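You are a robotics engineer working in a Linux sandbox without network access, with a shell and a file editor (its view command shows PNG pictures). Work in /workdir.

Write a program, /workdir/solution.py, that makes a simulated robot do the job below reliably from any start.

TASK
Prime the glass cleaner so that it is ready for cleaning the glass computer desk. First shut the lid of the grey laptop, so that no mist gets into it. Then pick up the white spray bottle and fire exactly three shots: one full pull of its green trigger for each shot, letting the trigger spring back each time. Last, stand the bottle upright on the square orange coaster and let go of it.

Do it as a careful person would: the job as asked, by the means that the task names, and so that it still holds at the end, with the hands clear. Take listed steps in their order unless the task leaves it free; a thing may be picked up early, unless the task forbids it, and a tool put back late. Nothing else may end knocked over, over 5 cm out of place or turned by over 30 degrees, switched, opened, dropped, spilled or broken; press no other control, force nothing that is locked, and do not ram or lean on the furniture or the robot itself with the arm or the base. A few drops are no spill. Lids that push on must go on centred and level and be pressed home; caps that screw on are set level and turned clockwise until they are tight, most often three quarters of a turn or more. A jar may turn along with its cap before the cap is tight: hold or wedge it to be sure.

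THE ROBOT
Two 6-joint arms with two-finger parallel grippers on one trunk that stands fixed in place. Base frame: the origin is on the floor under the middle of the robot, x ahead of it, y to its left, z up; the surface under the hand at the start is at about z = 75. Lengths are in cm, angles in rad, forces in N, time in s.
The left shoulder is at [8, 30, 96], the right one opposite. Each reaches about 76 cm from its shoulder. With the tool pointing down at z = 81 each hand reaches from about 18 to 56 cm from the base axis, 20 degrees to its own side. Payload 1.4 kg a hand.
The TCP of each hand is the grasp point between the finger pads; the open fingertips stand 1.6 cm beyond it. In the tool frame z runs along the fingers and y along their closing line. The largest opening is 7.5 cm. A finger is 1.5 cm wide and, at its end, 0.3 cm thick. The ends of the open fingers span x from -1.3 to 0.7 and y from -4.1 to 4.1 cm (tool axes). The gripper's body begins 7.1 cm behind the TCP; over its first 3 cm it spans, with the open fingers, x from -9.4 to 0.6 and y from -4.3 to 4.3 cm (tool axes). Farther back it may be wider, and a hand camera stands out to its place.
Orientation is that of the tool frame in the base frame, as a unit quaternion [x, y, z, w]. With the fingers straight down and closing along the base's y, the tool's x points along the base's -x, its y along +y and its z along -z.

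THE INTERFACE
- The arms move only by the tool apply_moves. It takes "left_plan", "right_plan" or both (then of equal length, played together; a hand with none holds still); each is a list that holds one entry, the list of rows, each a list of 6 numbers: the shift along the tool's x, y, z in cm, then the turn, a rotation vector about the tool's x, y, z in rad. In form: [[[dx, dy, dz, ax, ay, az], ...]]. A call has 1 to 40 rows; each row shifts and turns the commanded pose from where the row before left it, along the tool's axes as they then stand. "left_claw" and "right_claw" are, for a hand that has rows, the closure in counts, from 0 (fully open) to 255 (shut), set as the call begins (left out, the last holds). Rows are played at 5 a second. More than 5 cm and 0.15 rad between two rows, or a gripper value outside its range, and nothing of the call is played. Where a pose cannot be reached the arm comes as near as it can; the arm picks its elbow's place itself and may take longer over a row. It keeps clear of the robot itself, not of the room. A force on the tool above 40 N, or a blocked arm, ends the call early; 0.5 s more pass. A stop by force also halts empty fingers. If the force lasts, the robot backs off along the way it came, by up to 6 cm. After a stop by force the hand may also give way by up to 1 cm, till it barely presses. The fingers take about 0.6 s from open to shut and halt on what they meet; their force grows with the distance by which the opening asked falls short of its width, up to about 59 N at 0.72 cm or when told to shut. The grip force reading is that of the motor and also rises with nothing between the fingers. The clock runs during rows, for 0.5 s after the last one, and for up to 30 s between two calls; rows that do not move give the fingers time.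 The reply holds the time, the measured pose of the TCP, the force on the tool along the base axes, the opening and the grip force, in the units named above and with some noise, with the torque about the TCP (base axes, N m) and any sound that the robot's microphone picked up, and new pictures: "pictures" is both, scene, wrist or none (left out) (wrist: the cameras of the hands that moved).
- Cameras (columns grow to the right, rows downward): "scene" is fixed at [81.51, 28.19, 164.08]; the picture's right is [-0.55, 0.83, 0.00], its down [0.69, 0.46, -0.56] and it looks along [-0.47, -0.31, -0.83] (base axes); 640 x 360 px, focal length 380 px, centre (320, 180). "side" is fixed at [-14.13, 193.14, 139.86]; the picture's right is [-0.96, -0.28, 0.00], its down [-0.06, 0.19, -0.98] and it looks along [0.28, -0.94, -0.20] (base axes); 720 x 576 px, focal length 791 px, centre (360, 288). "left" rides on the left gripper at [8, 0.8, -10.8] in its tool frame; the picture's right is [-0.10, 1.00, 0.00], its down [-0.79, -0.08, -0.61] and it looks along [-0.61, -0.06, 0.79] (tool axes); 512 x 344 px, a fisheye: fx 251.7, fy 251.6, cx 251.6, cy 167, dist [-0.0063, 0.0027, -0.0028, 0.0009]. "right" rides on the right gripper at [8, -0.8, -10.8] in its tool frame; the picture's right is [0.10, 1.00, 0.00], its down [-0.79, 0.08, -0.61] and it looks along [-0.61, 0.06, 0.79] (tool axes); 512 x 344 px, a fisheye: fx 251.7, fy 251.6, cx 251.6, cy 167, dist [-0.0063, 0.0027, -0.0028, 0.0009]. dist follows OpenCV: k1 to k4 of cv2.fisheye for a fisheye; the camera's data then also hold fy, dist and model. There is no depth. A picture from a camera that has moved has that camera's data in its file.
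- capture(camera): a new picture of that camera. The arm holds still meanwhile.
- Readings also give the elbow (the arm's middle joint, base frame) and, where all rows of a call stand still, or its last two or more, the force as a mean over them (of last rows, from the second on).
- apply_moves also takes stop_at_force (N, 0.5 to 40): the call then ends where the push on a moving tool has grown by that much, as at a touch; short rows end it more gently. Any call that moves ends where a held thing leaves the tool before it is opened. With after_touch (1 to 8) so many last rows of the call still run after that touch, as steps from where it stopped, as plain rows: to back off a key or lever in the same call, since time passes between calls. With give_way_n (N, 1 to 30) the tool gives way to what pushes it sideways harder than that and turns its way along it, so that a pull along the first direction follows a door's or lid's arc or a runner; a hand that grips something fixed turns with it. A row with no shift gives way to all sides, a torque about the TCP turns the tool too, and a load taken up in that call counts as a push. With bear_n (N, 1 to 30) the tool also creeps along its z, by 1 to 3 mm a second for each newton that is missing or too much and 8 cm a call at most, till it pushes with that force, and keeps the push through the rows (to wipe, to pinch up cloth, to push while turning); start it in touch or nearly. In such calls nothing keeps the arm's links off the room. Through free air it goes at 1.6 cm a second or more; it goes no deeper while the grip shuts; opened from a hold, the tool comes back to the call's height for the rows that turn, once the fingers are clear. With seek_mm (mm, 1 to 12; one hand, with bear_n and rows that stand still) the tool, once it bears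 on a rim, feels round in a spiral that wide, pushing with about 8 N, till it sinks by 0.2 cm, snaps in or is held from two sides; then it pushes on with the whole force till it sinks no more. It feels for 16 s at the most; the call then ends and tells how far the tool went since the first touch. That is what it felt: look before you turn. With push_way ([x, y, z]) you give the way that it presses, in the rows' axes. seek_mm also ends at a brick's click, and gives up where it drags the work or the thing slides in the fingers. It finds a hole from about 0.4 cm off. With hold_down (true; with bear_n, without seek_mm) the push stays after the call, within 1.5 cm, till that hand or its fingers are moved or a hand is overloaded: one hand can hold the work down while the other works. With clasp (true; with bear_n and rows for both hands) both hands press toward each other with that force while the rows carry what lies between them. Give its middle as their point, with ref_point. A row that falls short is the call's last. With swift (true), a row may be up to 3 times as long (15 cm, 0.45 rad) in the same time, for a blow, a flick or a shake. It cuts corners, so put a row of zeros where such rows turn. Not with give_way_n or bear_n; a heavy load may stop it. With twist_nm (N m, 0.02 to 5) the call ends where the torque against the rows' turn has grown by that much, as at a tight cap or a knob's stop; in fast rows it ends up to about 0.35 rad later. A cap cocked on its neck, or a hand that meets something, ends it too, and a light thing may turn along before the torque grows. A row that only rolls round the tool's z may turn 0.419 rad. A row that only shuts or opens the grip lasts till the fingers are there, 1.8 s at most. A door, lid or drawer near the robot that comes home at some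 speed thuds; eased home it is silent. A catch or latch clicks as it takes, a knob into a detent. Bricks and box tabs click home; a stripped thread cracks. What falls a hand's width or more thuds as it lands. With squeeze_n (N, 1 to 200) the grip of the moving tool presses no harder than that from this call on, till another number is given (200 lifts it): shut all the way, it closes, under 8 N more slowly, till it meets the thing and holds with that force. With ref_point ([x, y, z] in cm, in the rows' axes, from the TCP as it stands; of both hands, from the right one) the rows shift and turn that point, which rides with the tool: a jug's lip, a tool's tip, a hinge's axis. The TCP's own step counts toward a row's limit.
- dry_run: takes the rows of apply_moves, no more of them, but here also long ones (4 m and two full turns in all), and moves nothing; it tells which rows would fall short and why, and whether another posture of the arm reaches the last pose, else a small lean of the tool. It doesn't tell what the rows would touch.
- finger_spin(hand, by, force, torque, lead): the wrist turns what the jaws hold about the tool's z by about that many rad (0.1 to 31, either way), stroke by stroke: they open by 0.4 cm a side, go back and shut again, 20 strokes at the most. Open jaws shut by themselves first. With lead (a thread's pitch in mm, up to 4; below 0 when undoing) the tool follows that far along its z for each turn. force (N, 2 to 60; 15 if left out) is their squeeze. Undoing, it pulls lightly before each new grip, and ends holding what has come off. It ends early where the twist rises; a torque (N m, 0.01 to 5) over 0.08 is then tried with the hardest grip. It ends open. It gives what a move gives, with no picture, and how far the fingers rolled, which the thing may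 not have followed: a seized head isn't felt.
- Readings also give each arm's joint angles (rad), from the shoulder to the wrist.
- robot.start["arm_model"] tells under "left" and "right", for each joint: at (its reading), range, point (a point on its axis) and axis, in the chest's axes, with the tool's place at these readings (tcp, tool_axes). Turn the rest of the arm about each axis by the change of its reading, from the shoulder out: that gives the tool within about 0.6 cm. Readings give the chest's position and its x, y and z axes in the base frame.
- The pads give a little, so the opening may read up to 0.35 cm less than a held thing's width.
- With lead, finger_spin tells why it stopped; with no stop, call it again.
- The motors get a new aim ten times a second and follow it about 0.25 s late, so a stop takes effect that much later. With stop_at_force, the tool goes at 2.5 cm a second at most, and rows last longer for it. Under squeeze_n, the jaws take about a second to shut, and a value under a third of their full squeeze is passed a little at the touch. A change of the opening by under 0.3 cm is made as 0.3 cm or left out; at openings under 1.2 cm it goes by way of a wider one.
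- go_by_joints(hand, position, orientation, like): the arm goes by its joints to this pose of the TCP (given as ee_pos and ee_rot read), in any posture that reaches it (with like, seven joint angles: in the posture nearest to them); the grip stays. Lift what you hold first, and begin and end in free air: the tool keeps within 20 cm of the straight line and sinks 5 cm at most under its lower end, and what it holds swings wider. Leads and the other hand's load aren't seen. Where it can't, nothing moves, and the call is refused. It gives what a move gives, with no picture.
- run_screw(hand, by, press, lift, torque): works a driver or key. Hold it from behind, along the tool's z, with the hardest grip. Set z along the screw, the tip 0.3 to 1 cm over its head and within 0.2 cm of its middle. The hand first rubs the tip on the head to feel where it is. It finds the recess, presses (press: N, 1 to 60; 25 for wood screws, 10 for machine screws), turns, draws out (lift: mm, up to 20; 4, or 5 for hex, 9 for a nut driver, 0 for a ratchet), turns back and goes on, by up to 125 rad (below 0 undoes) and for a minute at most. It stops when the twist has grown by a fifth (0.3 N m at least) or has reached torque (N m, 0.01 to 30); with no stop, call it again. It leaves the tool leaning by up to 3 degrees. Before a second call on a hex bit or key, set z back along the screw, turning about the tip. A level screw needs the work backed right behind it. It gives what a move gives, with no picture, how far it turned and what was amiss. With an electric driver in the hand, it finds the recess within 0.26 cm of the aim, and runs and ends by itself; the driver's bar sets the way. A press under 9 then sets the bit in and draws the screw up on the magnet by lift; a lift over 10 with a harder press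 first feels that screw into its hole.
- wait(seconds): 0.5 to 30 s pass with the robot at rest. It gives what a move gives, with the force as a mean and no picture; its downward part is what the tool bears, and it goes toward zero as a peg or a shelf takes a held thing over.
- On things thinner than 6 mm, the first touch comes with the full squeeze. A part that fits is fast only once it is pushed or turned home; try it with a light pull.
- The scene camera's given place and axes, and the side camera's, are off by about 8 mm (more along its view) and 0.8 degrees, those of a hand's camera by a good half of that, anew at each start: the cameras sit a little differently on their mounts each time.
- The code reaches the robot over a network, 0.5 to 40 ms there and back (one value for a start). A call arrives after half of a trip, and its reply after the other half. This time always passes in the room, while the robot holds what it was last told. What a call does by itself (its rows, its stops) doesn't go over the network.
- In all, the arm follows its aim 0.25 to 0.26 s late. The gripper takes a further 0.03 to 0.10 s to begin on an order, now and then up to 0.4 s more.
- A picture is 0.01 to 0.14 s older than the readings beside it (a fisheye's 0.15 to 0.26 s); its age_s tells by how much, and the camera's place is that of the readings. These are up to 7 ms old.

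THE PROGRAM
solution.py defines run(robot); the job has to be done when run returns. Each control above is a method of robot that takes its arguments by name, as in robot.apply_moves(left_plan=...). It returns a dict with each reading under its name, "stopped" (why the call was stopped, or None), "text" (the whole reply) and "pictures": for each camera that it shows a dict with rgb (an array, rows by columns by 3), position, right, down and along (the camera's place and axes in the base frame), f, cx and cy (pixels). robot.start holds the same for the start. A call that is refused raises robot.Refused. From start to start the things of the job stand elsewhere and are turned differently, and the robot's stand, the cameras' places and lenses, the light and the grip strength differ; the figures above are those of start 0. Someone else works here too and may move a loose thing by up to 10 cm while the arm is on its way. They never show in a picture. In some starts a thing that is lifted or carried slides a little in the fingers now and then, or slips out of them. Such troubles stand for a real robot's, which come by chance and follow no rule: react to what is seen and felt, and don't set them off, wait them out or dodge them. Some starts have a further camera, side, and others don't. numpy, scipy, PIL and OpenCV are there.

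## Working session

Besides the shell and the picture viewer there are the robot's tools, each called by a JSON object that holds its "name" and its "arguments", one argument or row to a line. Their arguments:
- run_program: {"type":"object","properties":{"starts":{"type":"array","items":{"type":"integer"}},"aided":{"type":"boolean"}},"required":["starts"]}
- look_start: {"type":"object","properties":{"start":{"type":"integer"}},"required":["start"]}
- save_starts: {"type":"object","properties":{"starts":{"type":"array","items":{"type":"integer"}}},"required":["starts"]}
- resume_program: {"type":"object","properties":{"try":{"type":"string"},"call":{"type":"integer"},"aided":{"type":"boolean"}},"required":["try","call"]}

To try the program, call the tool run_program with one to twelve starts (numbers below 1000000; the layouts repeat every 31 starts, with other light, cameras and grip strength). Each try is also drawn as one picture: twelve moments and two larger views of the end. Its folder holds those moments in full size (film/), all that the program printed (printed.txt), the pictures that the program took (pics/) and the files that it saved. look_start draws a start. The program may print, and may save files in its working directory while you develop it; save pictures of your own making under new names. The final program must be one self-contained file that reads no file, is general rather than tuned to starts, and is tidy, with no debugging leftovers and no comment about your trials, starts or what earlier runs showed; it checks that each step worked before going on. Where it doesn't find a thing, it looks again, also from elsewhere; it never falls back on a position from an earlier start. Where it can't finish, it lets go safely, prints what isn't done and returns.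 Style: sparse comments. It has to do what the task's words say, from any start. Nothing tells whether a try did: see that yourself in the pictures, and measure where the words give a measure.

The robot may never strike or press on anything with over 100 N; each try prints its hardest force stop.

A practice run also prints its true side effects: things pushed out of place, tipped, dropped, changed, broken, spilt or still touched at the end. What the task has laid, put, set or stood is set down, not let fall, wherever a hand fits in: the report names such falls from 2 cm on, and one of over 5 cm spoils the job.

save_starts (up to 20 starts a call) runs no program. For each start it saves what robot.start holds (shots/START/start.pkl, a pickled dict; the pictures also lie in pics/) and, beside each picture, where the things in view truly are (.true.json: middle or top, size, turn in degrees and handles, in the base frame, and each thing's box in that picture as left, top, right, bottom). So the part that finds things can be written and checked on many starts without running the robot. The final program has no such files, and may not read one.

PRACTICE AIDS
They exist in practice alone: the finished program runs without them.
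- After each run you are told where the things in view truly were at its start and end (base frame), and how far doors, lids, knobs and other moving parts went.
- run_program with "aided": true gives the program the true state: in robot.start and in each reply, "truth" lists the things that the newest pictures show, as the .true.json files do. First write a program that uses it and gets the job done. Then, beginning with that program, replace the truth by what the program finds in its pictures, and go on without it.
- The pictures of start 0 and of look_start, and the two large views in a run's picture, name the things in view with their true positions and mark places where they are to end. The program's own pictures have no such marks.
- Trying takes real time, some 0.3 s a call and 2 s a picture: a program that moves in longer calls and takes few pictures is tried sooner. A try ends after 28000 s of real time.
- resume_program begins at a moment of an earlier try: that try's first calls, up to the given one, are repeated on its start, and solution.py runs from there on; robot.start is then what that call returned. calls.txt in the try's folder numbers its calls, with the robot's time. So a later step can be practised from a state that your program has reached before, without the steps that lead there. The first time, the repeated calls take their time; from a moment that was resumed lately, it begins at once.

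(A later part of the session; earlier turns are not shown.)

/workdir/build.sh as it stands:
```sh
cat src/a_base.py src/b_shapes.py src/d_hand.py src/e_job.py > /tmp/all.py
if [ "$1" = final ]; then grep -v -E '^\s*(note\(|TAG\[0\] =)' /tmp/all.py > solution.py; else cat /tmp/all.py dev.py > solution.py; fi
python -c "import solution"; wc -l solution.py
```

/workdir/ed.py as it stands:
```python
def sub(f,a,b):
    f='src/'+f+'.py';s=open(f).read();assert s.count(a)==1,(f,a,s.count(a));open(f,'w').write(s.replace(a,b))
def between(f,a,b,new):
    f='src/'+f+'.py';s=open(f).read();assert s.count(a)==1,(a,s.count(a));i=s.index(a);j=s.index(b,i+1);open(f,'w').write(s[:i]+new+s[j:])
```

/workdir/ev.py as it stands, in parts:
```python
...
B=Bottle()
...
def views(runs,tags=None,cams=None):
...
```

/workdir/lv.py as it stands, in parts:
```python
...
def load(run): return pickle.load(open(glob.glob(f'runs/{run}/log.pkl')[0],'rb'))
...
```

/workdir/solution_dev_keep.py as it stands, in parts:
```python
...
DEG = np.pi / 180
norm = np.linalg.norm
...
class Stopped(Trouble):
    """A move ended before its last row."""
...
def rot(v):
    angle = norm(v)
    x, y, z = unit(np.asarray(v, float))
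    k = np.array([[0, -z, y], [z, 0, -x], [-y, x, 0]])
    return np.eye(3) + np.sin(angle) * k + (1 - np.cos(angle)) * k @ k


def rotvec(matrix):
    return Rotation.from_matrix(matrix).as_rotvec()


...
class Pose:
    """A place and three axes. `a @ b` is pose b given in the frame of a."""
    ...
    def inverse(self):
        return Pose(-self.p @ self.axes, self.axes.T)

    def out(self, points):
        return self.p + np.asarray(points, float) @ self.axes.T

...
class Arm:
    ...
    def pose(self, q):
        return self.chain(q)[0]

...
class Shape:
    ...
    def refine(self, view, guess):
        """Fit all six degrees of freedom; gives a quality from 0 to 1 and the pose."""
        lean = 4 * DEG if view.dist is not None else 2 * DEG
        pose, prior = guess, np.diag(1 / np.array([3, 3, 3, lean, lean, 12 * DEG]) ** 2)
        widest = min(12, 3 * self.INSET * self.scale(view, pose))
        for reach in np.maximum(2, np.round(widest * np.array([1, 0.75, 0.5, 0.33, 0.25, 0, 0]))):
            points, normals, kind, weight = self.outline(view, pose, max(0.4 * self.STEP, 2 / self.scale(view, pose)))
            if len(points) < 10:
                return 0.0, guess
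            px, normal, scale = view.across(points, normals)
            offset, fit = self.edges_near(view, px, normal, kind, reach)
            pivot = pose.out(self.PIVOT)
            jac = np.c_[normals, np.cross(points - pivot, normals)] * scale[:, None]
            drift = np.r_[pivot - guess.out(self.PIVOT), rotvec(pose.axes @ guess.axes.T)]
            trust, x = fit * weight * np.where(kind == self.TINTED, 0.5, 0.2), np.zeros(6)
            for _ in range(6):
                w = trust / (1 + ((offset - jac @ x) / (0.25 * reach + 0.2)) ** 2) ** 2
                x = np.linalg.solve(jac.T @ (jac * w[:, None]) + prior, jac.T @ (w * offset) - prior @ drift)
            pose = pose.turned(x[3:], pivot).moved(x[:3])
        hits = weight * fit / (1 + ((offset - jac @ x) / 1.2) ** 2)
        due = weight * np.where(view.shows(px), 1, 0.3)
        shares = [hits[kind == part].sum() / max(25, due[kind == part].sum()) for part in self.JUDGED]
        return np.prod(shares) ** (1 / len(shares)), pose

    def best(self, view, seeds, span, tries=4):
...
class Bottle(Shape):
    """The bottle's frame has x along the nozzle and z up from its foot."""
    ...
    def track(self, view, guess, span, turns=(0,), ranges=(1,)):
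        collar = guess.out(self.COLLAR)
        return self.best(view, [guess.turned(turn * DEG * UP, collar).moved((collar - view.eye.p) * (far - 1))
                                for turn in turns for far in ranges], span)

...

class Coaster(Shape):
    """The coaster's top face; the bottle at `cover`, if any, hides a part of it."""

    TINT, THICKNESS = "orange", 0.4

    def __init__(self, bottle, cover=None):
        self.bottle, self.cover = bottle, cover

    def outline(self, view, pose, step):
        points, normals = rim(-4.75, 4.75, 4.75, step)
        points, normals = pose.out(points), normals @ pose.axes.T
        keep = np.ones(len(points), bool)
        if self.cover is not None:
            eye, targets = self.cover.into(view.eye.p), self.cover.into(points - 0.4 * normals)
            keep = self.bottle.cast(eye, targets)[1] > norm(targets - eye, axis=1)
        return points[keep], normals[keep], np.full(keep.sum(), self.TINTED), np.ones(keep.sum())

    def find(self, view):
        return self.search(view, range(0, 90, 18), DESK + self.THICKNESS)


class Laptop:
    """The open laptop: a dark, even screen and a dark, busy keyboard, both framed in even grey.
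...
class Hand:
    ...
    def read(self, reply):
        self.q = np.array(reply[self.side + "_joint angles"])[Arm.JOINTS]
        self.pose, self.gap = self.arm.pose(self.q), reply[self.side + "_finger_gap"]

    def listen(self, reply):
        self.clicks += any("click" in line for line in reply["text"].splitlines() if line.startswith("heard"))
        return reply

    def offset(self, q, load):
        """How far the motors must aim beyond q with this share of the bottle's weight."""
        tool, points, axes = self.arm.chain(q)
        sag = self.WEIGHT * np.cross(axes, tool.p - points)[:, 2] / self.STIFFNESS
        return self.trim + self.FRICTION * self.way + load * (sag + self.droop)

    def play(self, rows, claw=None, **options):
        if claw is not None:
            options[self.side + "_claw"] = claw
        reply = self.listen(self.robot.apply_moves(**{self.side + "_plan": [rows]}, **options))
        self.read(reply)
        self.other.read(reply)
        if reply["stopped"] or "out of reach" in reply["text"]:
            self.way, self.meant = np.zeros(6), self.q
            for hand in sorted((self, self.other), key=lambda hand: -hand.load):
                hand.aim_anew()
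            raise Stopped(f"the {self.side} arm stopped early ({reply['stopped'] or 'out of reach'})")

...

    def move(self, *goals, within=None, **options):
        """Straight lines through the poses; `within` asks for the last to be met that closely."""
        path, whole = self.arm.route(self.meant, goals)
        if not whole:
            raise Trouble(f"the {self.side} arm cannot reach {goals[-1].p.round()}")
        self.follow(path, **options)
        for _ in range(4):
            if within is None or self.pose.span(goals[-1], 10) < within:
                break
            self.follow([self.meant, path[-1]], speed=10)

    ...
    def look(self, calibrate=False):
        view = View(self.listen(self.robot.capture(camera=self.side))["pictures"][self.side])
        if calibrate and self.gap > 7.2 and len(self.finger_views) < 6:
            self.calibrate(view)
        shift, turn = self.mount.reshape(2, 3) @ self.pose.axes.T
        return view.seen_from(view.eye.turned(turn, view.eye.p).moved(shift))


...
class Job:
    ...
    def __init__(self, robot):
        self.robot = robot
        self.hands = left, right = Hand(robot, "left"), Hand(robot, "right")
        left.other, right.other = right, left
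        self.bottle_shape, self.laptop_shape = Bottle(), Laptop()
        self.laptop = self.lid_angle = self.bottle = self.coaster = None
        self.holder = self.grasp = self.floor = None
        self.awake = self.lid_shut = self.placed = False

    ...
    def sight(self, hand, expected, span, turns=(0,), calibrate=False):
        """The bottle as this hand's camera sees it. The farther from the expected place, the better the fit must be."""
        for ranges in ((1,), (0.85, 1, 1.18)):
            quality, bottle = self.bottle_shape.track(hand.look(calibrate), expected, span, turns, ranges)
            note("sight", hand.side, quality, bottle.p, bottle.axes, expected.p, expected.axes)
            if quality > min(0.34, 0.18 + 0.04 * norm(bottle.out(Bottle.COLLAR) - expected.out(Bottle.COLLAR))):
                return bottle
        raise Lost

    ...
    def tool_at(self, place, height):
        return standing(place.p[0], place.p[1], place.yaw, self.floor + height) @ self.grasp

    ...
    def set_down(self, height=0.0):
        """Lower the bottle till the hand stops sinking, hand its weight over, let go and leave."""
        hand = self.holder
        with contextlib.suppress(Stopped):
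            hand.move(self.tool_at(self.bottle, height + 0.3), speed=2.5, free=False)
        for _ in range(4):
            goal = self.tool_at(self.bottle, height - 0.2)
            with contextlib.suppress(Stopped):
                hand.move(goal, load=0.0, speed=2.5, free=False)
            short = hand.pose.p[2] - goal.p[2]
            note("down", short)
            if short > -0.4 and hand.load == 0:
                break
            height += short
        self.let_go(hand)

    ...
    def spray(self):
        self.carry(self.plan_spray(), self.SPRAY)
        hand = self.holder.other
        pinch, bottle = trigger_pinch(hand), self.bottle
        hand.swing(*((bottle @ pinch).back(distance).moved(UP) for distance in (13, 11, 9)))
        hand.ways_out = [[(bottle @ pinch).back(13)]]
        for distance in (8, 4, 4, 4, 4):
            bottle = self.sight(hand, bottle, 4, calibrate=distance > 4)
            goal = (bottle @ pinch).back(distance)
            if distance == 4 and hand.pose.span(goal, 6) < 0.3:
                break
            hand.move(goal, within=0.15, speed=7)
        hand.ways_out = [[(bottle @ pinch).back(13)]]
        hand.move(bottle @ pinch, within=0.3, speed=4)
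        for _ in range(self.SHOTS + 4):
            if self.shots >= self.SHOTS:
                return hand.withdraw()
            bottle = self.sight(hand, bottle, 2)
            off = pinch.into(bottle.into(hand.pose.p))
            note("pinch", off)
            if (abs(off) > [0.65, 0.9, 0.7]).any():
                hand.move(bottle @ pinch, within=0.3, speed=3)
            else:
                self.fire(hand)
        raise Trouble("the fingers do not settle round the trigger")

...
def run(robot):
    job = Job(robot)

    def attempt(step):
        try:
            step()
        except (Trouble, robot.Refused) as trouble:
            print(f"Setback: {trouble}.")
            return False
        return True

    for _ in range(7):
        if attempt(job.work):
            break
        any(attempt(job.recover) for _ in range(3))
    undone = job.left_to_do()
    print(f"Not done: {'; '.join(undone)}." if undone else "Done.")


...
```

View /workdir/v/a.png

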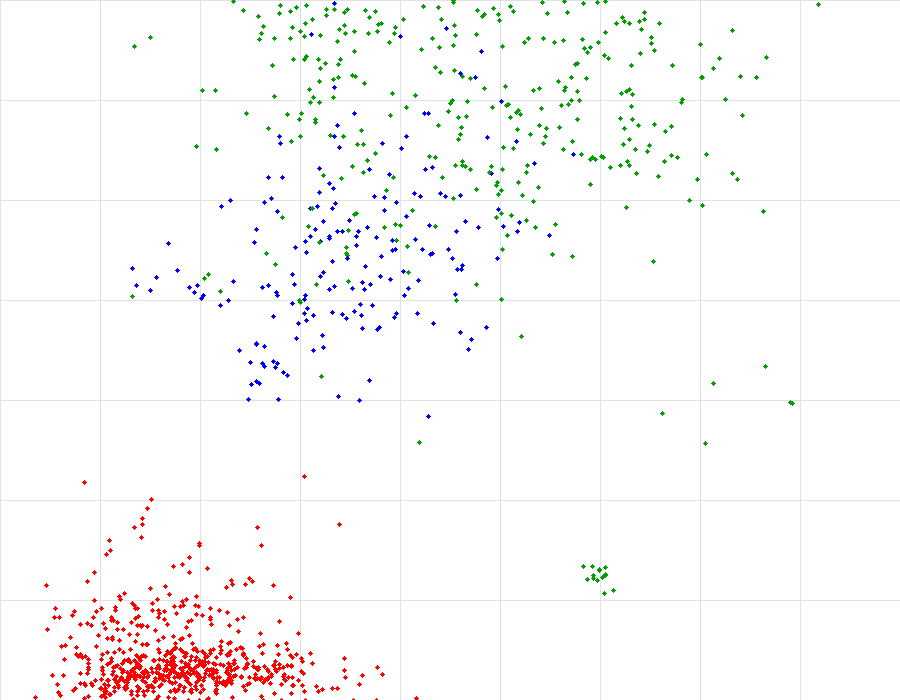

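```bash
cd /workdir && rm -rf src_v2 && cp -r src src_v2 && python - <<'EOF'
from ed import *
sub('b_shapes', '''        shares = [hits[kind == part].sum() / max(25, due[kind == part].sum()) for part in self.JUDGED]
        return np.prod(shares) ** (1 / len(shares)), pose
''', '''        return self.judge([hits[kind == part].sum() / max(25, due[kind == part].sum()) for part in self.JUDGED]), pose

    def judge(self, shares):
        return np.prod(shares) ** (1 / len(shares))
''')
sub('b_shapes', '''class Coaster(Shape):''', '''class NearBottle(Bottle):
    """The bottle from close by: its green parts count most, since its white fades against bright light."""

    def judge(self, shares):
        return np.dot(shares, (0.3, 0.7))


class Coaster(Shape):''')
sub('e_job', "self.bottle_shape, self.laptop_shape = Bottle(), Laptop()", "self.bottle_shape, self.near_shape, self.laptop_shape = Bottle(), NearBottle(), Laptop()")
sub('e_job', "quality, bottle = self.bottle_shape.track(hand.look(calibrate), expected, span, turns, ranges)", "quality, bottle = self.near_shape.track(hand.look(calibrate), expected, span, turns, ranges)")
sub('e_job', "min(0.34, 0.18 + 0.04 * norm(", "min(0.27, 0.17 + 0.03 * norm(")
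sub('e_job', '''        for distance in (8, 4, 4, 4, 4):
            bottle = self.sight(hand, bottle, 4, calibrate=distance > 4)
''', '''        for distance, span in zip((8, 4, 4, 4, 4), (7, 4, 3, 3, 3)):
            bottle = self.sight(hand, bottle, span, calibrate=distance > 4)
''')
sub('e_job', "for _ in range(7):\n        if attempt", "for _ in range(12):\n        if attempt")

between('d_hand', '    def play(self', '    def move(self', '''    def steer(self, q, load):
        """Take q as the next joint angles to be reached; gives the pose that has to be commanded for it."""
        self.way = np.where(abs(q - self.meant) > 0.05 * DEG, np.sign(q - self.meant), self.way)
        self.meant, self.load = q, load
        return np.clip(q + self.offset(q, load), self.arm.low + 0.005, self.arm.high - 0.005)

    def take_in(self, reply):
        """Note the readings after a move. A stop resets both hands' commanded poses, so these are set anew."""
        self.read(self.listen(reply))
        self.other.read(reply)
        if reply["stopped"] or "out of reach" in reply["text"]:
            self.way, self.meant = np.zeros(6), self.q
            for hand in sorted((self, self.other), key=lambda hand: -hand.load):
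                hand.aim = hand.q
                with contextlib.suppress(self.robot.Refused):
                    hand.read(hand.hop(hand.meant, hand.load * (hand.gap > 1)))
            raise Stopped(f"the {self.side} arm stopped early ({reply['stopped'] or 'out of reach'})")

    def play(self, rows, claw=None, **options):
        if claw is not None:
            options[self.side + "_claw"] = claw
        self.take_in(self.robot.apply_moves(**{self.side + "_plan": [rows]}, **options))

    def hop(self, q, load):
        aim = self.steer(q, load)
        goal = self.arm.pose(aim)
        reply = self.robot.go_by_joints(hand=self.side, position=goal.p.tolist(), like=np.insert(self.q, 2, 0).tolist(),
                                        orientation=Rotation.from_matrix(goal.axes).as_quat().tolist())
        self.aim = aim
        return reply

    def glide(self, steps):
        """Play the steps, each a pair of joint angles and load, as rows."""
        rows, aim = [], self.aim
        for i, step in enumerate(steps, 1):
            tool, aim = self.arm.pose(aim), self.steer(*step)
            ahead = tool.inverse() @ self.arm.pose(aim)
            parts = int(max(norm(ahead.p) / 4.5, norm(rotvec(ahead.axes)) / 0.14)) + 1
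            turn = rotvec(ahead.axes) / parts
            rows += [[*(ahead.p / parts @ rot(k * turn)).tolist(), *turn.tolist()] for k in range(parts)]
            if i == len(steps) or len(rows) > 34:
                self.play(rows)
                rows, self.aim = [], aim

    def follow(self, path, speed=15.0, load=None, free=True):
        """Run along a joint path that starts at self.meant. Free moves teach the arm's offsets; moves into touch do not."""
        path, first = np.array(path), self.load
        last = first if load is None else load
        poses = [self.arm.pose(q) for q in path]
        lengths = np.cumsum([0] + [a.span(b) + 1e-6 for a, b in zip(poses, poses[1:])])

        def steps(count, eased):
            shares = np.arange(1, count + 1) / count
            return [(np.array([np.interp(f * lengths[-1], lengths, column) for column in path.T]), first + f * (last - first))
                    for f in ((1 - np.cos(np.pi * shares)) / 2 if eased else shares)]

        # A loaded arm sticks under short rows and then counts as blocked.
        if min(first, last) > 0.5 and lengths[-1] < 6:
            for step in steps(int(lengths[-1] / 1.5) + 1, False):
                self.take_in(self.hop(*step))
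        else:
            self.glide(steps(int(2.5 * np.pi * (lengths[-1] + 3 * abs(last - first)) / speed) + 1, last == first))
        self.read(self.listen(self.robot.wait(seconds=0.5)))
        if free:
            if self.load > 0.5:
                self.droop = self.droop + self.meant - self.q
            else:
                self.trim = self.trim + self.meant - self.q
            self.meant = self.q

''')
sub('e_job', '''        with contextlib.suppress(Stopped):
            hand.move(self.tool_at(self.bottle, height + 0.3)''', '''        with contextlib.suppress(Trouble, self.robot.Refused):
            hand.move(self.tool_at(self.bottle, height + 0.3)''')
EOF
sh build.sh; cat > t34.py <<'EOF'
from ev import *
import sys
N2=NearBottle();res=[]
runs=[d.split('/')[1] for d in sorted(glob.glob('runs/01[23]_*'))][int(sys.argv[1])::2]
for run in runs:
    L=load(run);N={i:a for i,a in L['notes'] if a[0]=='sight'}
    for r,n,tag,c,V,T in views([run]):
        if n in N and c==N[n][1]:
            a=N[n];P=Pose(a[3],a[4]);E=Pose(a[5],a[6])
            jump=norm(P.out(B.COLLAR)-E.out(B.COLLAR))
            span=7 if jump>2.5 else 4
            q,p=N2.track(V,E,span,(0,) if tag=='spray' else (0,-12,12))
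            d=norm(p.out(B.COLLAR)-P.out(B.COLLAR));da=norm(rotvec(p.axes@P.axes.T))/DEG
            j=norm(p.out(B.COLLAR)-E.out(B.COLLAR))
            res.append(q)
            if d>0.4 or da>4 or q<min(.27,.17+.03*j)+0.04: print(run,n,tag,c,'old %.2f new %.2f jump %.1f d %.2f da %.1f'%(a[2],q,j,d,da),flush=True)
print(len(res),np.percentile(res,[0,1,5,50]))
EOF
(python t34.py 0 & python t34.py 1; wait) 2>&1 | tail -50
```

```text
1183 solution.py
012_start19 26 take right old 0.42 new 0.42 jump 2.3 d 0.59 da 1.4
012_start20 50 take left old 0.53 new 0.54 jump 1.9 d 0.66 da 1.5
012_start24 26 take right old 0.28 new 0.27 jump 3.5 d 0.05 da 0.1
012_start24 27 take right old 0.28 new 0.27 jump 3.5 d 0.04 da 0.1
012_start24 31 take right old 0.26 new 0.26 jump 3.5 d 0.07 da 0.2
012_start24 32 take right old 0.26 new 0.26 jump 3.6 d 0.00 da 0.0
012_start24 36 take right old 0.28 new 0.27 jump 3.6 d 0.06 da 0.3
012_start24 37 take right old 0.27 new 0.27 jump 3.5 d 0.02 da 0.2
012_start24 41 take right old 0.28 new 0.27 jump 3.5 d 0.00 da 0.0
012_start24 42 take right old 0.28 new 0.27 jump 3.5 d 0.00 da 0.0
012_start24 46 take right old 0.28 new 0.27 jump 3.5 d 0.00 da 0.0
012_start24 47 take right old 0.28 new 0.27 jump 3.5 d 0.00 da 0.0
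012_start24 51 take right old 0.28 new 0.27 jump 3.6 d 0.00 da 0.0
012_start24 52 take right old 0.28 new 0.28 jump 3.6 d 0.05 da 0.2
012_start24 56 take right old 0.26 new 0.26 jump 3.5 d 0.00 da 0.0
012_start24 57 take right old 0.27 new 0.26 jump 3.5 d 0.33 da 0.7
012_start22 50 take left old 0.50 new 0.52 jump 0.4 d 0.51 da 1.8
012_start6 36 take left old 0.39 new 0.46 jump 0.1 d 0.49 da 2.3
012_start6 40 take left old 0.39 new 0.45 jump 0.5 d 0.49 da 1.8
012_start6 43 take left old 0.43 new 0.40 jump 0.1 d 0.53 da 1.8
199 [0.26 0.26 0.27 0.53]
013_start30 42 take left old 0.55 new 0.55 jump 0.9 d 0.98 da 6.8
243 [0.31 0.34 0.38 0.56]
```

{"name": "run_program", "arguments": {
  "starts": [15,18,30,131,242,353,464,575],
  "aided": true
}}

```text
start 15: the program ran to its end; ended at 230 s after 132 calls; force stops 0; side effects: none; picture: runs/015_start15/film.png
truly, at the start (base frame, cm): laptop lid middle [74.7, 14.7, 90.0], turned to 60.0 degrees (shut 0.0, open 115.0); spray bottle middle [51.7, -15.2, 88.5], turned -101.0 degrees; spray bottle trigger middle [52.4, -11.6, 97.5], turned to -0.0 degrees (shut 0.0, open 20.0); band coaster middle [46.7, 16.4, 75.2], turned 28.0 degrees; keyboard middle [39.0, 24.5, 66.9], turned -89.0 degrees; keyboard tray middle [41.8, 18.0, 65.2], slid to 21.0 (shut 0.0, open 24.0); computer mouse middle [37.5, -5.5, 67.5], turned -70.0 degrees; desk sign middle [63.5, 51.0, 78.1], turned -94.0 degrees; laptop stand middle [68.0, 14.5, 76.5], turned -90.0 degrees; laptop middle [69.0, 14.7, 78.9], turned -90.0 degrees; monitor middle [68.0, -51.0, 96.2], turned -137.0 degrees; monitor power button middle [48.5, -66.8, 84.6], slid to -0.0 (shut 0.0, open 0.2); note block middle [71.0, -11.0, 77.0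], turned -93.0 degrees; mobile phone middle [74.0, -13.0, 79.4], turned -75.0 degrees; glasses case middle [5.0, -53.0, 76.9], turned -90.0 degrees
truly, at the end (base frame, cm): laptop lid middle [69.1, 14.7, 80.3], turned to -0.0 degrees (shut 0.0, open 115.0); spray bottle middle [46.8, 16.9, 88.9], turned -131.0 degrees; spray bottle trigger middle [49.2, 19.6, 97.9], turned to -0.0 degrees (shut 0.0, open 20.0); band coaster middle [46.7, 16.4, 75.2], turned 28.0 degrees; monitor power button middle [48.5, -66.8, 84.6], slid to -0.0 (shut 0.0, open 0.2); monitor middle [68.0, -51.0, 96.2], turned -137.0 degrees; glasses case middle [5.0, -53.0, 76.9], turned -90.0 degrees; keyboard middle [39.0, 24.5, 66.9], turned -89.0 degrees
truly, parts that move: laptop lid turns from 0 (shut) to 115 (open) degrees: 60 at the start, -0 to 60 on the way, -0 at the end; spray bottle trigger turns from 0 (shut) to 20 (open) degrees: -0 at the start, -0 to 20 on the way, -0 at the end; keyboard tray slides from 0 (shut) to 240 (open) mm: 210 at the start, 210 to 210 on the way, 210 at the end; monitor power button slides from 0 (shut) to 2 (open) mm: -0 at the start, -0 to -0 on the way, -0 at the end; computer disc tray slides from 0 (shut) to 135 (open) mm: 0 at the start, 0 to 0 on the way, 0 at the end; computer eject button slides from 0 (shut) to 2 (open) mm: -0 at the start, -0 to -0 on the way, -0 at the end
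Done.

start 18: the program ran to its end; ended at 313 s after 186 calls; force stops 0; side effects: none; picture: runs/015_start18/film.png
truly, at the start (base frame, cm): laptop lid middle [69.7, 14.7, 90.0], turned to 60.0 degrees (shut 0.0, open 115.0); spray bottle middle [39.9, -12.1, 88.5], turned -58.0 degrees; spray bottle trigger middle [37.9, -9.0, 97.5], turned to -0.0 degrees (shut 0.0, open 20.0); band coaster middle [42.0, 10.1, 75.2], turned 167.0 degrees; keyboard middle [34.0, 24.5, 66.9], turned -89.0 degrees; keyboard tray middle [36.8, 18.0, 65.2], slid to 21.0 (shut 0.0, open 24.0); desk sign middle [58.5, 51.0, 78.1], turned -94.0 degrees; laptop middle [64.0, 14.7, 78.9], turned -90.0 degrees; laptop stand middle [63.0, 14.5, 76.5], turned -90.0 degrees; computer mouse middle [32.5, -5.5, 67.5], turned -70.0 degrees; monitor middle [63.0, -51.0, 96.2], turned -137.0 degrees; note block middle [66.0, -11.0, 77.0], turned -93.0 degrees; mobile phone middle [69.0, -13.0, 79.4], turned -75.0 degrees; computer middle [76.5, 47.5, 88.1], turned 0.0 degrees; headphones middle [76.5, 48.0, 104.4], turned -20.0 degrees
truly, at the end (base frame, cm): laptop lid middle [64.0, 14.7, 80.3], turned to -0.0 degrees (shut 0.0, open 115.0); spray bottle middle [42.7, 10.2, 88.9], turned -139.0 degrees; spray bottle trigger middle [45.4, 12.6, 97.9], turned to -0.0 degrees (shut 0.0, open 20.0); band coaster middle [42.0, 10.1, 75.2], turned 167.0 degrees; monitor middle [63.0, -51.0, 96.2], turned -137.0 degrees; monitor power button middle [43.5, -66.8, 84.6], slid to -0.0 (shut 0.0, open 0.2); desk sign middle [58.5, 51.0, 78.1], turned -94.0 degrees
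truly, parts that move: laptop lid turns from 0 (shut) to 115 (open) degrees: 60 at the start, -0 to 60 on the way, -0 at the end; spray bottle trigger turns from 0 (shut) to 20 (open) degrees: -0 at the start, -0 to 20 on the way, -0 at the end; keyboard tray slides from 0 (shut) to 240 (open) mm: 210 at the start, 210 to 210 on the way, 210 at the end; looper clear footswitch slides from 0 (shut) to 4 (open) mm: -0 at the start, -0 to -0 on the way, -0 at the end; monitor power button slides from 0 (shut) to 2 (open) mm: -0 at the start, -0 to -0 on the way, -0 at the end; computer disc tray slides from 0 (shut) to 135 (open) mm: 0 at the start, 0 to 0 on the way, 0 at the end
   # 22 ['heard: thud'] None []
Done.

start 30: the program ran to its end; ended at 212 s after 117 calls; force stops 0; side effects: none; picture: runs/015_start30/film.png
truly, at the start (base frame, cm): laptop lid middle [74.7, 14.7, 90.0], turned to 60.0 degrees (shut 0.0, open 115.0); spray bottle middle [50.7, -18.6, 88.5], turned 110.0 degrees; spray bottle trigger middle [51.9, -22.1, 97.5], turned to -0.0 degrees (shut 0.0, open 20.0); band coaster middle [47.8, 19.2, 75.2], turned 89.0 degrees; keyboard middle [39.0, 24.5, 66.9], turned -89.0 degrees; keyboard tray middle [41.8, 18.0, 65.2], slid to 21.0 (shut 0.0, open 24.0); computer mouse middle [37.5, -5.5, 67.5], turned -70.0 degrees; desk sign middle [63.5, 51.0, 78.1], turned -94.0 degrees; laptop stand middle [68.0, 14.5, 76.5], turned -90.0 degrees; laptop middle [69.0, 14.7, 78.9], turned -90.0 degrees; monitor middle [68.0, -51.0, 96.2], turned -137.0 degrees; monitor power button middle [48.5, -66.8, 84.6], slid to -0.0 (shut 0.0, open 0.2); note block middle [71.0, -11.0, 77.0], turned -93.0 degrees; mobile phone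 middle [74.0, -13.0, 79.4], turned -75.0 degrees; computer disc tray middle [81.5, 37.5, 95.3], slid to 0.0 (shut 0.0, open 13.5); glasses case middle [5.0, -53.0, 76.9], turned -90.0 degrees
truly, at the end (base frame, cm): laptop lid middle [69.0, 14.7, 80.3], turned to -0.0 degrees (shut 0.0, open 115.0); spray bottle middle [47.8, 19.4, 88.9], turned -177.0 degrees; spray bottle trigger middle [51.5, 19.6, 97.9], turned to -0.0 degrees (shut 0.0, open 20.0); band coaster middle [47.8, 19.2, 75.2], turned 89.0 degrees; monitor power button middle [48.5, -66.8, 84.6], slid to -0.0 (shut 0.0, open 0.2); monitor middle [68.0, -51.0, 96.2], turned -137.0 degrees; glasses case middle [5.0, -53.0, 76.9], turned -90.0 degrees
truly, parts that move: laptop lid turns from 0 (shut) to 115 (open) degrees: 60 at the start, -0 to 60 on the way, -0 at the end; spray bottle trigger turns from 0 (shut) to 20 (open) degrees: -0 at the start, -0 to 20 on the way, -0 at the end; keyboard tray slides from 0 (shut) to 240 (open) mm: 210 at the start, 210 to 210 on the way, 210 at the end; monitor power button slides from 0 (shut) to 2 (open) mm: -0 at the start, -0 to -0 on the way, -0 at the end; computer disc tray slides from 0 (shut) to 135 (open) mm: 0 at the start, 0 to 0 on the way, 0 at the end; computer power button slides from 0 (shut) to 2 (open) mm: -0 at the start, -0 to -0 on the way, -0 at the end; computer eject button slides from 0 (shut) to 2 (open) mm: -0 at the start, -0 to -0 on the way, -0 at the end
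   # 22 ['heard: thud'] None []
Done.

start 131: the program ran to its end; ended at 267 s after 149 calls; force stops 0; side effects: none; picture: runs/015_start131/film.png
truly, at the start (base frame, cm): laptop lid middle [64.7, 14.7, 90.0], turned to 60.0 degrees (shut 0.0, open 115.0); spray bottle middle [39.9, -10.6, 88.5], turned 47.0 degrees; spray bottle trigger middle [37.4, -13.3, 97.5], turned to -0.0 degrees (shut 0.0, open 20.0); band coaster middle [36.1, 4.5, 75.2], turned -156.0 degrees; keyboard middle [29.0, 24.5, 66.9], turned -89.0 degrees; laptop middle [59.0, 14.7, 78.9], turned -90.0 degrees; laptop stand middle [58.0, 14.5, 76.5], turned -90.0 degrees; desk sign middle [53.5, 51.0, 78.1], turned -94.0 degrees; keyboard tray middle [31.8, 18.0, 65.2], slid to 21.0 (shut 0.0, open 24.0); monitor middle [58.0, -51.0, 96.2], turned -137.0 degrees; note block middle [61.0, -11.0, 77.0], turned -93.0 degrees; mobile phone middle [64.0, -13.0, 79.4], turned -75.0 degrees; computer disc tray middle [71.5, 37.5, 95.3], slid to 0.0 (shut 0.0, open 13.5); computer mouse middle [27.5, -5.5, 67.5], turned -70.0 degrees; computer middle [71.5, 47.5, 88.1], turned 0.0 degrees; computer eject button middle [76.5, 31.7, 92.8], slid to -0.0 (shut 0.0, open 0.2)
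truly, at the end (base frame, cm): laptop lid middle [59.1, 14.7, 80.3], turned to -0.0 degrees (shut 0.0, open 115.0); spray bottle middle [36.9, 5.0, 88.9], turned 159.0 degrees; spray bottle trigger middle [40.3, 3.7, 97.9], turned to -0.0 degrees (shut 0.0, open 20.0); band coaster middle [36.1, 4.5, 75.2], turned -156.0 degrees; monitor middle [58.0, -51.0, 96.2], turned -137.0 degrees; monitor power button middle [38.5, -66.8, 84.6], slid to -0.0 (shut 0.0, open 0.2); desk sign middle [53.5, 51.0, 78.1], turned -94.0 degrees; headphones middle [71.5, 48.0, 104.4], turned -20.0 degrees; computer disc tray middle [71.5, 37.5, 95.3], slid to 0.0 (shut 0.0, open 13.5); keyboard middle [29.0, 24.5, 66.9], turned -89.0 degrees
truly, parts that move: laptop lid turns from 0 (shut) to 115 (open) degrees: 60 at the start, -0 to 60 on the way, -0 at the end; spray bottle trigger turns from 0 (shut) to 20 (open) degrees: -0 at the start, -0 to 20 on the way, -0 at the end; keyboard tray slides from 0 (shut) to 240 (open) mm: 210 at the start, 210 to 210 on the way, 210 at the end; computer disc tray slides from 0 (shut) to 135 (open) mm: 0 at the start, 0 to 0 on the way, 0 at the end; computer eject button slides from 0 (shut) to 2 (open) mm: -0 at the start, -0 to -0 on the way, -0 at the end; monitor power button slides from 0 (shut) to 2 (open) mm: -0 at the start, -0 to -0 on the way, -0 at the end; computer power button slides from 0 (shut) to 2 (open) mm: -0 at the start, -0 to -0 on the way, -0 at the end
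Done.

start 242: the program ran to its end; ended at 293 s after 181 calls; force stops 0; side effects: none; picture: runs/015_start242/film.png
truly, at the start (base frame, cm): laptop lid middle [69.7, 14.7, 90.0], turned to 60.0 degrees (shut 0.0, open 115.0); spray bottle middle [47.1, -10.0, 88.5], turned -60.0 degrees; spray bottle trigger middle [45.2, -6.8, 97.5], turned to -0.0 degrees (shut 0.0, open 20.0); band coaster middle [40.1, 17.8, 75.2], turned -101.0 degrees; keyboard middle [34.0, 24.5, 66.9], turned -89.0 degrees; keyboard tray middle [36.8, 18.0, 65.2], slid to 21.0 (shut 0.0, open 24.0); laptop middle [64.0, 14.7, 78.9], turned -90.0 degrees; laptop stand middle [63.0, 14.5, 76.5], turned -90.0 degrees; desk sign middle [58.5, 51.0, 78.1], turned -94.0 degrees; monitor middle [63.0, -51.0, 96.2], turned -137.0 degrees; computer mouse middle [32.5, -5.5, 67.5], turned -70.0 degrees; note block middle [66.0, -11.0, 77.0], turned -93.0 degrees; mobile phone middle [69.0, -13.0, 79.4], turned -75.0 degrees; monitor power button middle [43.5, -66.8, 84.6], slid to -0.0 (shut 0.0, open 0.2); computer middle [76.5, 47.5, 88.1], turned 0.0 degrees; headphones middle [76.5, 48.0, 104.4], turned -20.0 degrees
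truly, at the end (base frame, cm): laptop lid middle [64.0, 14.7, 80.3], turned to -0.0 degrees (shut 0.0, open 115.0); spray bottle middle [40.7, 18.1, 88.9], turned -122.0 degrees; spray bottle trigger middle [42.6, 21.3, 97.9], turned to -0.0 degrees (shut 0.0, open 20.0); band coaster middle [40.1, 17.8, 75.2], turned -101.0 degrees; monitor middle [63.0, -51.0, 96.2], turned -137.0 degrees; monitor power button middle [43.5, -66.8, 84.6], slid to -0.0 (shut 0.0, open 0.2)
truly, parts that move: laptop lid turns from 0 (shut) to 115 (open) degrees: 60 at the start, -0 to 60 on the way, -0 at the end; spray bottle trigger turns from 0 (shut) to 20 (open) degrees: -0 at the start, -0 to 20 on the way, -0 at the end; keyboard tray slides from 0 (shut) to 240 (open) mm: 210 at the start, 210 to 210 on the way, 210 at the end; monitor power button slides from 0 (shut) to 2 (open) mm: -0 at the start, -0 to -0 on the way, -0 at the end; computer disc tray slides from 0 (shut) to 135 (open) mm: 0 at the start, 0 to 0 on the way, 0 at the end; computer power button slides from 0 (shut) to 2 (open) mm: -0 at the start, -0 to -0 on the way, -0 at the end; computer eject button slides from 0 (shut) to 2 (open) mm: -0 at the start, -0 to -0 on the way, -0 at the end
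Done.

start 353: the program ran to its end; ended at 301 s after 183 calls; force stops 0; side effects: none; picture: runs/015_start353/film.png
truly, at the start (base frame, cm): laptop lid middle [74.7, 14.7, 90.0], turned to 60.0 degrees (shut 0.0, open 115.0); spray bottle middle [52.1, -10.1, 88.5], turned 41.0 degrees; spray bottle trigger middle [49.4, -12.5, 97.5], turned to -0.0 degrees (shut 0.0, open 20.0); band coaster middle [44.4, 6.7, 75.2], turned -174.0 degrees; keyboard middle [39.0, 24.5, 66.9], turned -89.0 degrees; keyboard tray middle [41.8, 18.0, 65.2], slid to 21.0 (shut 0.0, open 24.0); computer mouse middle [37.5, -5.5, 67.5], turned -70.0 degrees; desk sign middle [63.5, 51.0, 78.1], turned -94.0 degrees; laptop stand middle [68.0, 14.5, 76.5], turned -90.0 degrees; laptop middle [69.0, 14.7, 78.9], turned -90.0 degrees; monitor middle [68.0, -51.0, 96.2], turned -137.0 degrees; monitor power button middle [48.5, -66.8, 84.6], slid to -0.0 (shut 0.0, open 0.2); note block middle [71.0, -11.0, 77.0], turned -93.0 degrees; mobile phone middle [74.0, -13.0, 79.4], turned -75.0 degrees; glasses case middle [5.0, -53.0, 76.9], turned -90.0 degrees
truly, at the end (base frame, cm): laptop lid middle [69.0, 14.7, 80.3], turned to -0.0 degrees (shut 0.0, open 115.0); spray bottle middle [44.1, 7.2, 88.9], turned 162.0 degrees; spray bottle trigger middle [47.6, 6.1, 97.9], turned to -0.0 degrees (shut 0.0, open 20.0); band coaster middle [44.4, 6.7, 75.2], turned -174.0 degrees; monitor power button middle [48.5, -66.8, 84.6], slid to -0.0 (shut 0.0, open 0.2); monitor middle [68.0, -51.0, 96.2], turned -137.0 degrees; glasses case middle [5.0, -53.0, 76.9], turned -90.0 degrees
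truly, parts that move: laptop lid turns from 0 (shut) to 115 (open) degrees: 60 at the start, -0 to 60 on the way, -0 at the end; spray bottle trigger turns from 0 (shut) to 20 (open) degrees: -0 at the start, -0 to 20 on the way, -0 at the end; keyboard tray slides from 0 (shut) to 240 (open) mm: 210 at the start, 210 to 210 on the way, 210 at the end; monitor power button slides from 0 (shut) to 2 (open) mm: -0 at the start, -0 to -0 on the way, -0 at the end; computer disc tray slides from 0 (shut) to 135 (open) mm: 0 at the start, 0 to 0 on the way, 0 at the end
Setback: the bottle was moved.
Done.

start 464: the program ran to its end; ended at 213 s after 120 calls; force stops 0; side effects: none; picture: runs/015_start464/film.png
truly, at the start (base frame, cm): laptop lid middle [74.7, 14.7, 90.0], turned to 60.0 degrees (shut 0.0, open 115.0); spray bottle middle [50.7, -18.6, 88.5], turned 110.0 degrees; spray bottle trigger middle [51.9, -22.1, 97.5], turned to -0.0 degrees (shut 0.0, open 20.0); band coaster middle [47.8, 19.2, 75.2], turned 89.0 degrees; keyboard middle [39.0, 24.5, 66.9], turned -89.0 degrees; keyboard tray middle [41.8, 18.0, 65.2], slid to 21.0 (shut 0.0, open 24.0); computer mouse middle [37.5, -5.5, 67.5], turned -70.0 degrees; desk sign middle [63.5, 51.0, 78.1], turned -94.0 degrees; laptop stand middle [68.0, 14.5, 76.5], turned -90.0 degrees; laptop middle [69.0, 14.7, 78.9], turned -90.0 degrees; monitor middle [68.0, -51.0, 96.2], turned -137.0 degrees; monitor power button middle [48.5, -66.8, 84.6], slid to -0.0 (shut 0.0, open 0.2); note block middle [71.0, -11.0, 77.0], turned -93.0 degrees; mobile phone middle [74.0, -13.0, 79.4], turned -75.0 degrees; computer disc tray middle [81.5, 37.5, 95.3], slid to 0.0 (shut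 0.0, open 13.5); glasses case middle [5.0, -53.0, 76.9], turned -90.0 degrees
truly, at the end (base frame, cm): laptop lid middle [69.0, 14.7, 80.3], turned to -0.0 degrees (shut 0.0, open 115.0); spray bottle middle [48.1, 19.1, 88.9], turned -178.0 degrees; spray bottle trigger middle [51.7, 19.3, 97.9], turned to -0.0 degrees (shut 0.0, open 20.0); band coaster middle [47.8, 19.2, 75.2], turned 89.0 degrees; monitor power button middle [48.5, -66.8, 84.6], slid to -0.0 (shut 0.0, open 0.2); monitor middle [68.0, -51.0, 96.2], turned -137.0 degrees; glasses case middle [5.0, -53.0, 76.9], turned -90.0 degrees
truly, parts that move: laptop lid turns from 0 (shut) to 115 (open) degrees: 60 at the start, -0 to 60 on the way, -0 at the end; spray bottle trigger turns from 0 (shut) to 20 (open) degrees: -0 at the start, -0 to 20 on the way, -0 at the end; keyboard tray slides from 0 (shut) to 240 (open) mm: 210 at the start, 210 to 210 on the way, 210 at the end; monitor power button slides from 0 (shut) to 2 (open) mm: -0 at the start, -0 to -0 on the way, -0 at the end; computer disc tray slides from 0 (shut) to 135 (open) mm: 0 at the start, 0 to 0 on the way, 0 at the end; computer eject button slides from 0 (shut) to 2 (open) mm: -0 at the start, -0 to -0 on the way, -0 at the end; computer power button slides from 0 (shut) to 2 (open) mm: -0 at the start, -0 to -0 on the way, -0 at the end
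Done.

start 575: the program ran to its end; ended at 219 s after 129 calls; force stops 0; side effects: none; picture: runs/015_start575/film.png
truly, at the start (base frame, cm): laptop lid middle [69.7, 14.7, 90.0], turned to 60.0 degrees (shut 0.0, open 115.0); spray bottle middle [39.7, -13.3, 88.5], turned -131.0 degrees; spray bottle trigger middle [42.1, -10.5, 97.5], turned to -0.0 degrees (shut 0.0, open 20.0); band coaster middle [41.7, 6.5, 75.2], turned -50.0 degrees; keyboard middle [34.0, 24.5, 66.9], turned -89.0 degrees; keyboard tray middle [36.8, 18.0, 65.2], slid to 21.0 (shut 0.0, open 24.0); laptop middle [64.0, 14.7, 78.9], turned -90.0 degrees; laptop stand middle [63.0, 14.5, 76.5], turned -90.0 degrees; desk sign middle [58.5, 51.0, 78.1], turned -94.0 degrees; monitor middle [63.0, -51.0, 96.2], turned -137.0 degrees; computer mouse middle [32.5, -5.5, 67.5], turned -70.0 degrees; note block middle [66.0, -11.0, 77.0], turned -93.0 degrees; mobile phone middle [69.0, -13.0, 79.4], turned -75.0 degrees; monitor power button middle [43.5, -66.8, 84.6], slid to -0.0 (shut 0.0, open 0.2); computer middle [76.5, 47.5, 88.1], turned 0.0 degrees; headphones middle [76.5, 48.0, 104.4], turned -20.0 degrees
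truly, at the end (base frame, cm): laptop lid middle [64.1, 14.7, 80.3], turned to -0.0 degrees (shut 0.0, open 115.0); spray bottle middle [41.6, 6.6, 88.9], turned -130.0 degrees; spray bottle trigger middle [43.9, 9.4, 97.9], turned to -0.0 degrees (shut 0.0, open 20.0); band coaster middle [41.7, 6.5, 75.2], turned -50.0 degrees; monitor middle [63.0, -51.0, 96.2], turned -137.0 degrees; monitor power button middle [43.5, -66.8, 84.6], slid to -0.0 (shut 0.0, open 0.2); desk sign middle [58.5, 51.0, 78.1], turned -94.0 degrees
truly, parts that move: laptop lid turns from 0 (shut) to 115 (open) degrees: 60 at the start, -0 to 60 on the way, -0 at the end; spray bottle trigger turns from 0 (shut) to 20 (open) degrees: -0 at the start, -0 to 20 on the way, -0 at the end; keyboard tray slides from 0 (shut) to 240 (open) mm: 210 at the start, 210 to 210 on the way, 210 at the end; monitor power button slides from 0 (shut) to 2 (open) mm: -0 at the start, -0 to -0 on the way, -0 at the end; computer disc tray slides from 0 (shut) to 135 (open) mm: 0 at the start, 0 to 0 on the way, 0 at the end
   # 22 ['heard: thud'] None []
Done.
```

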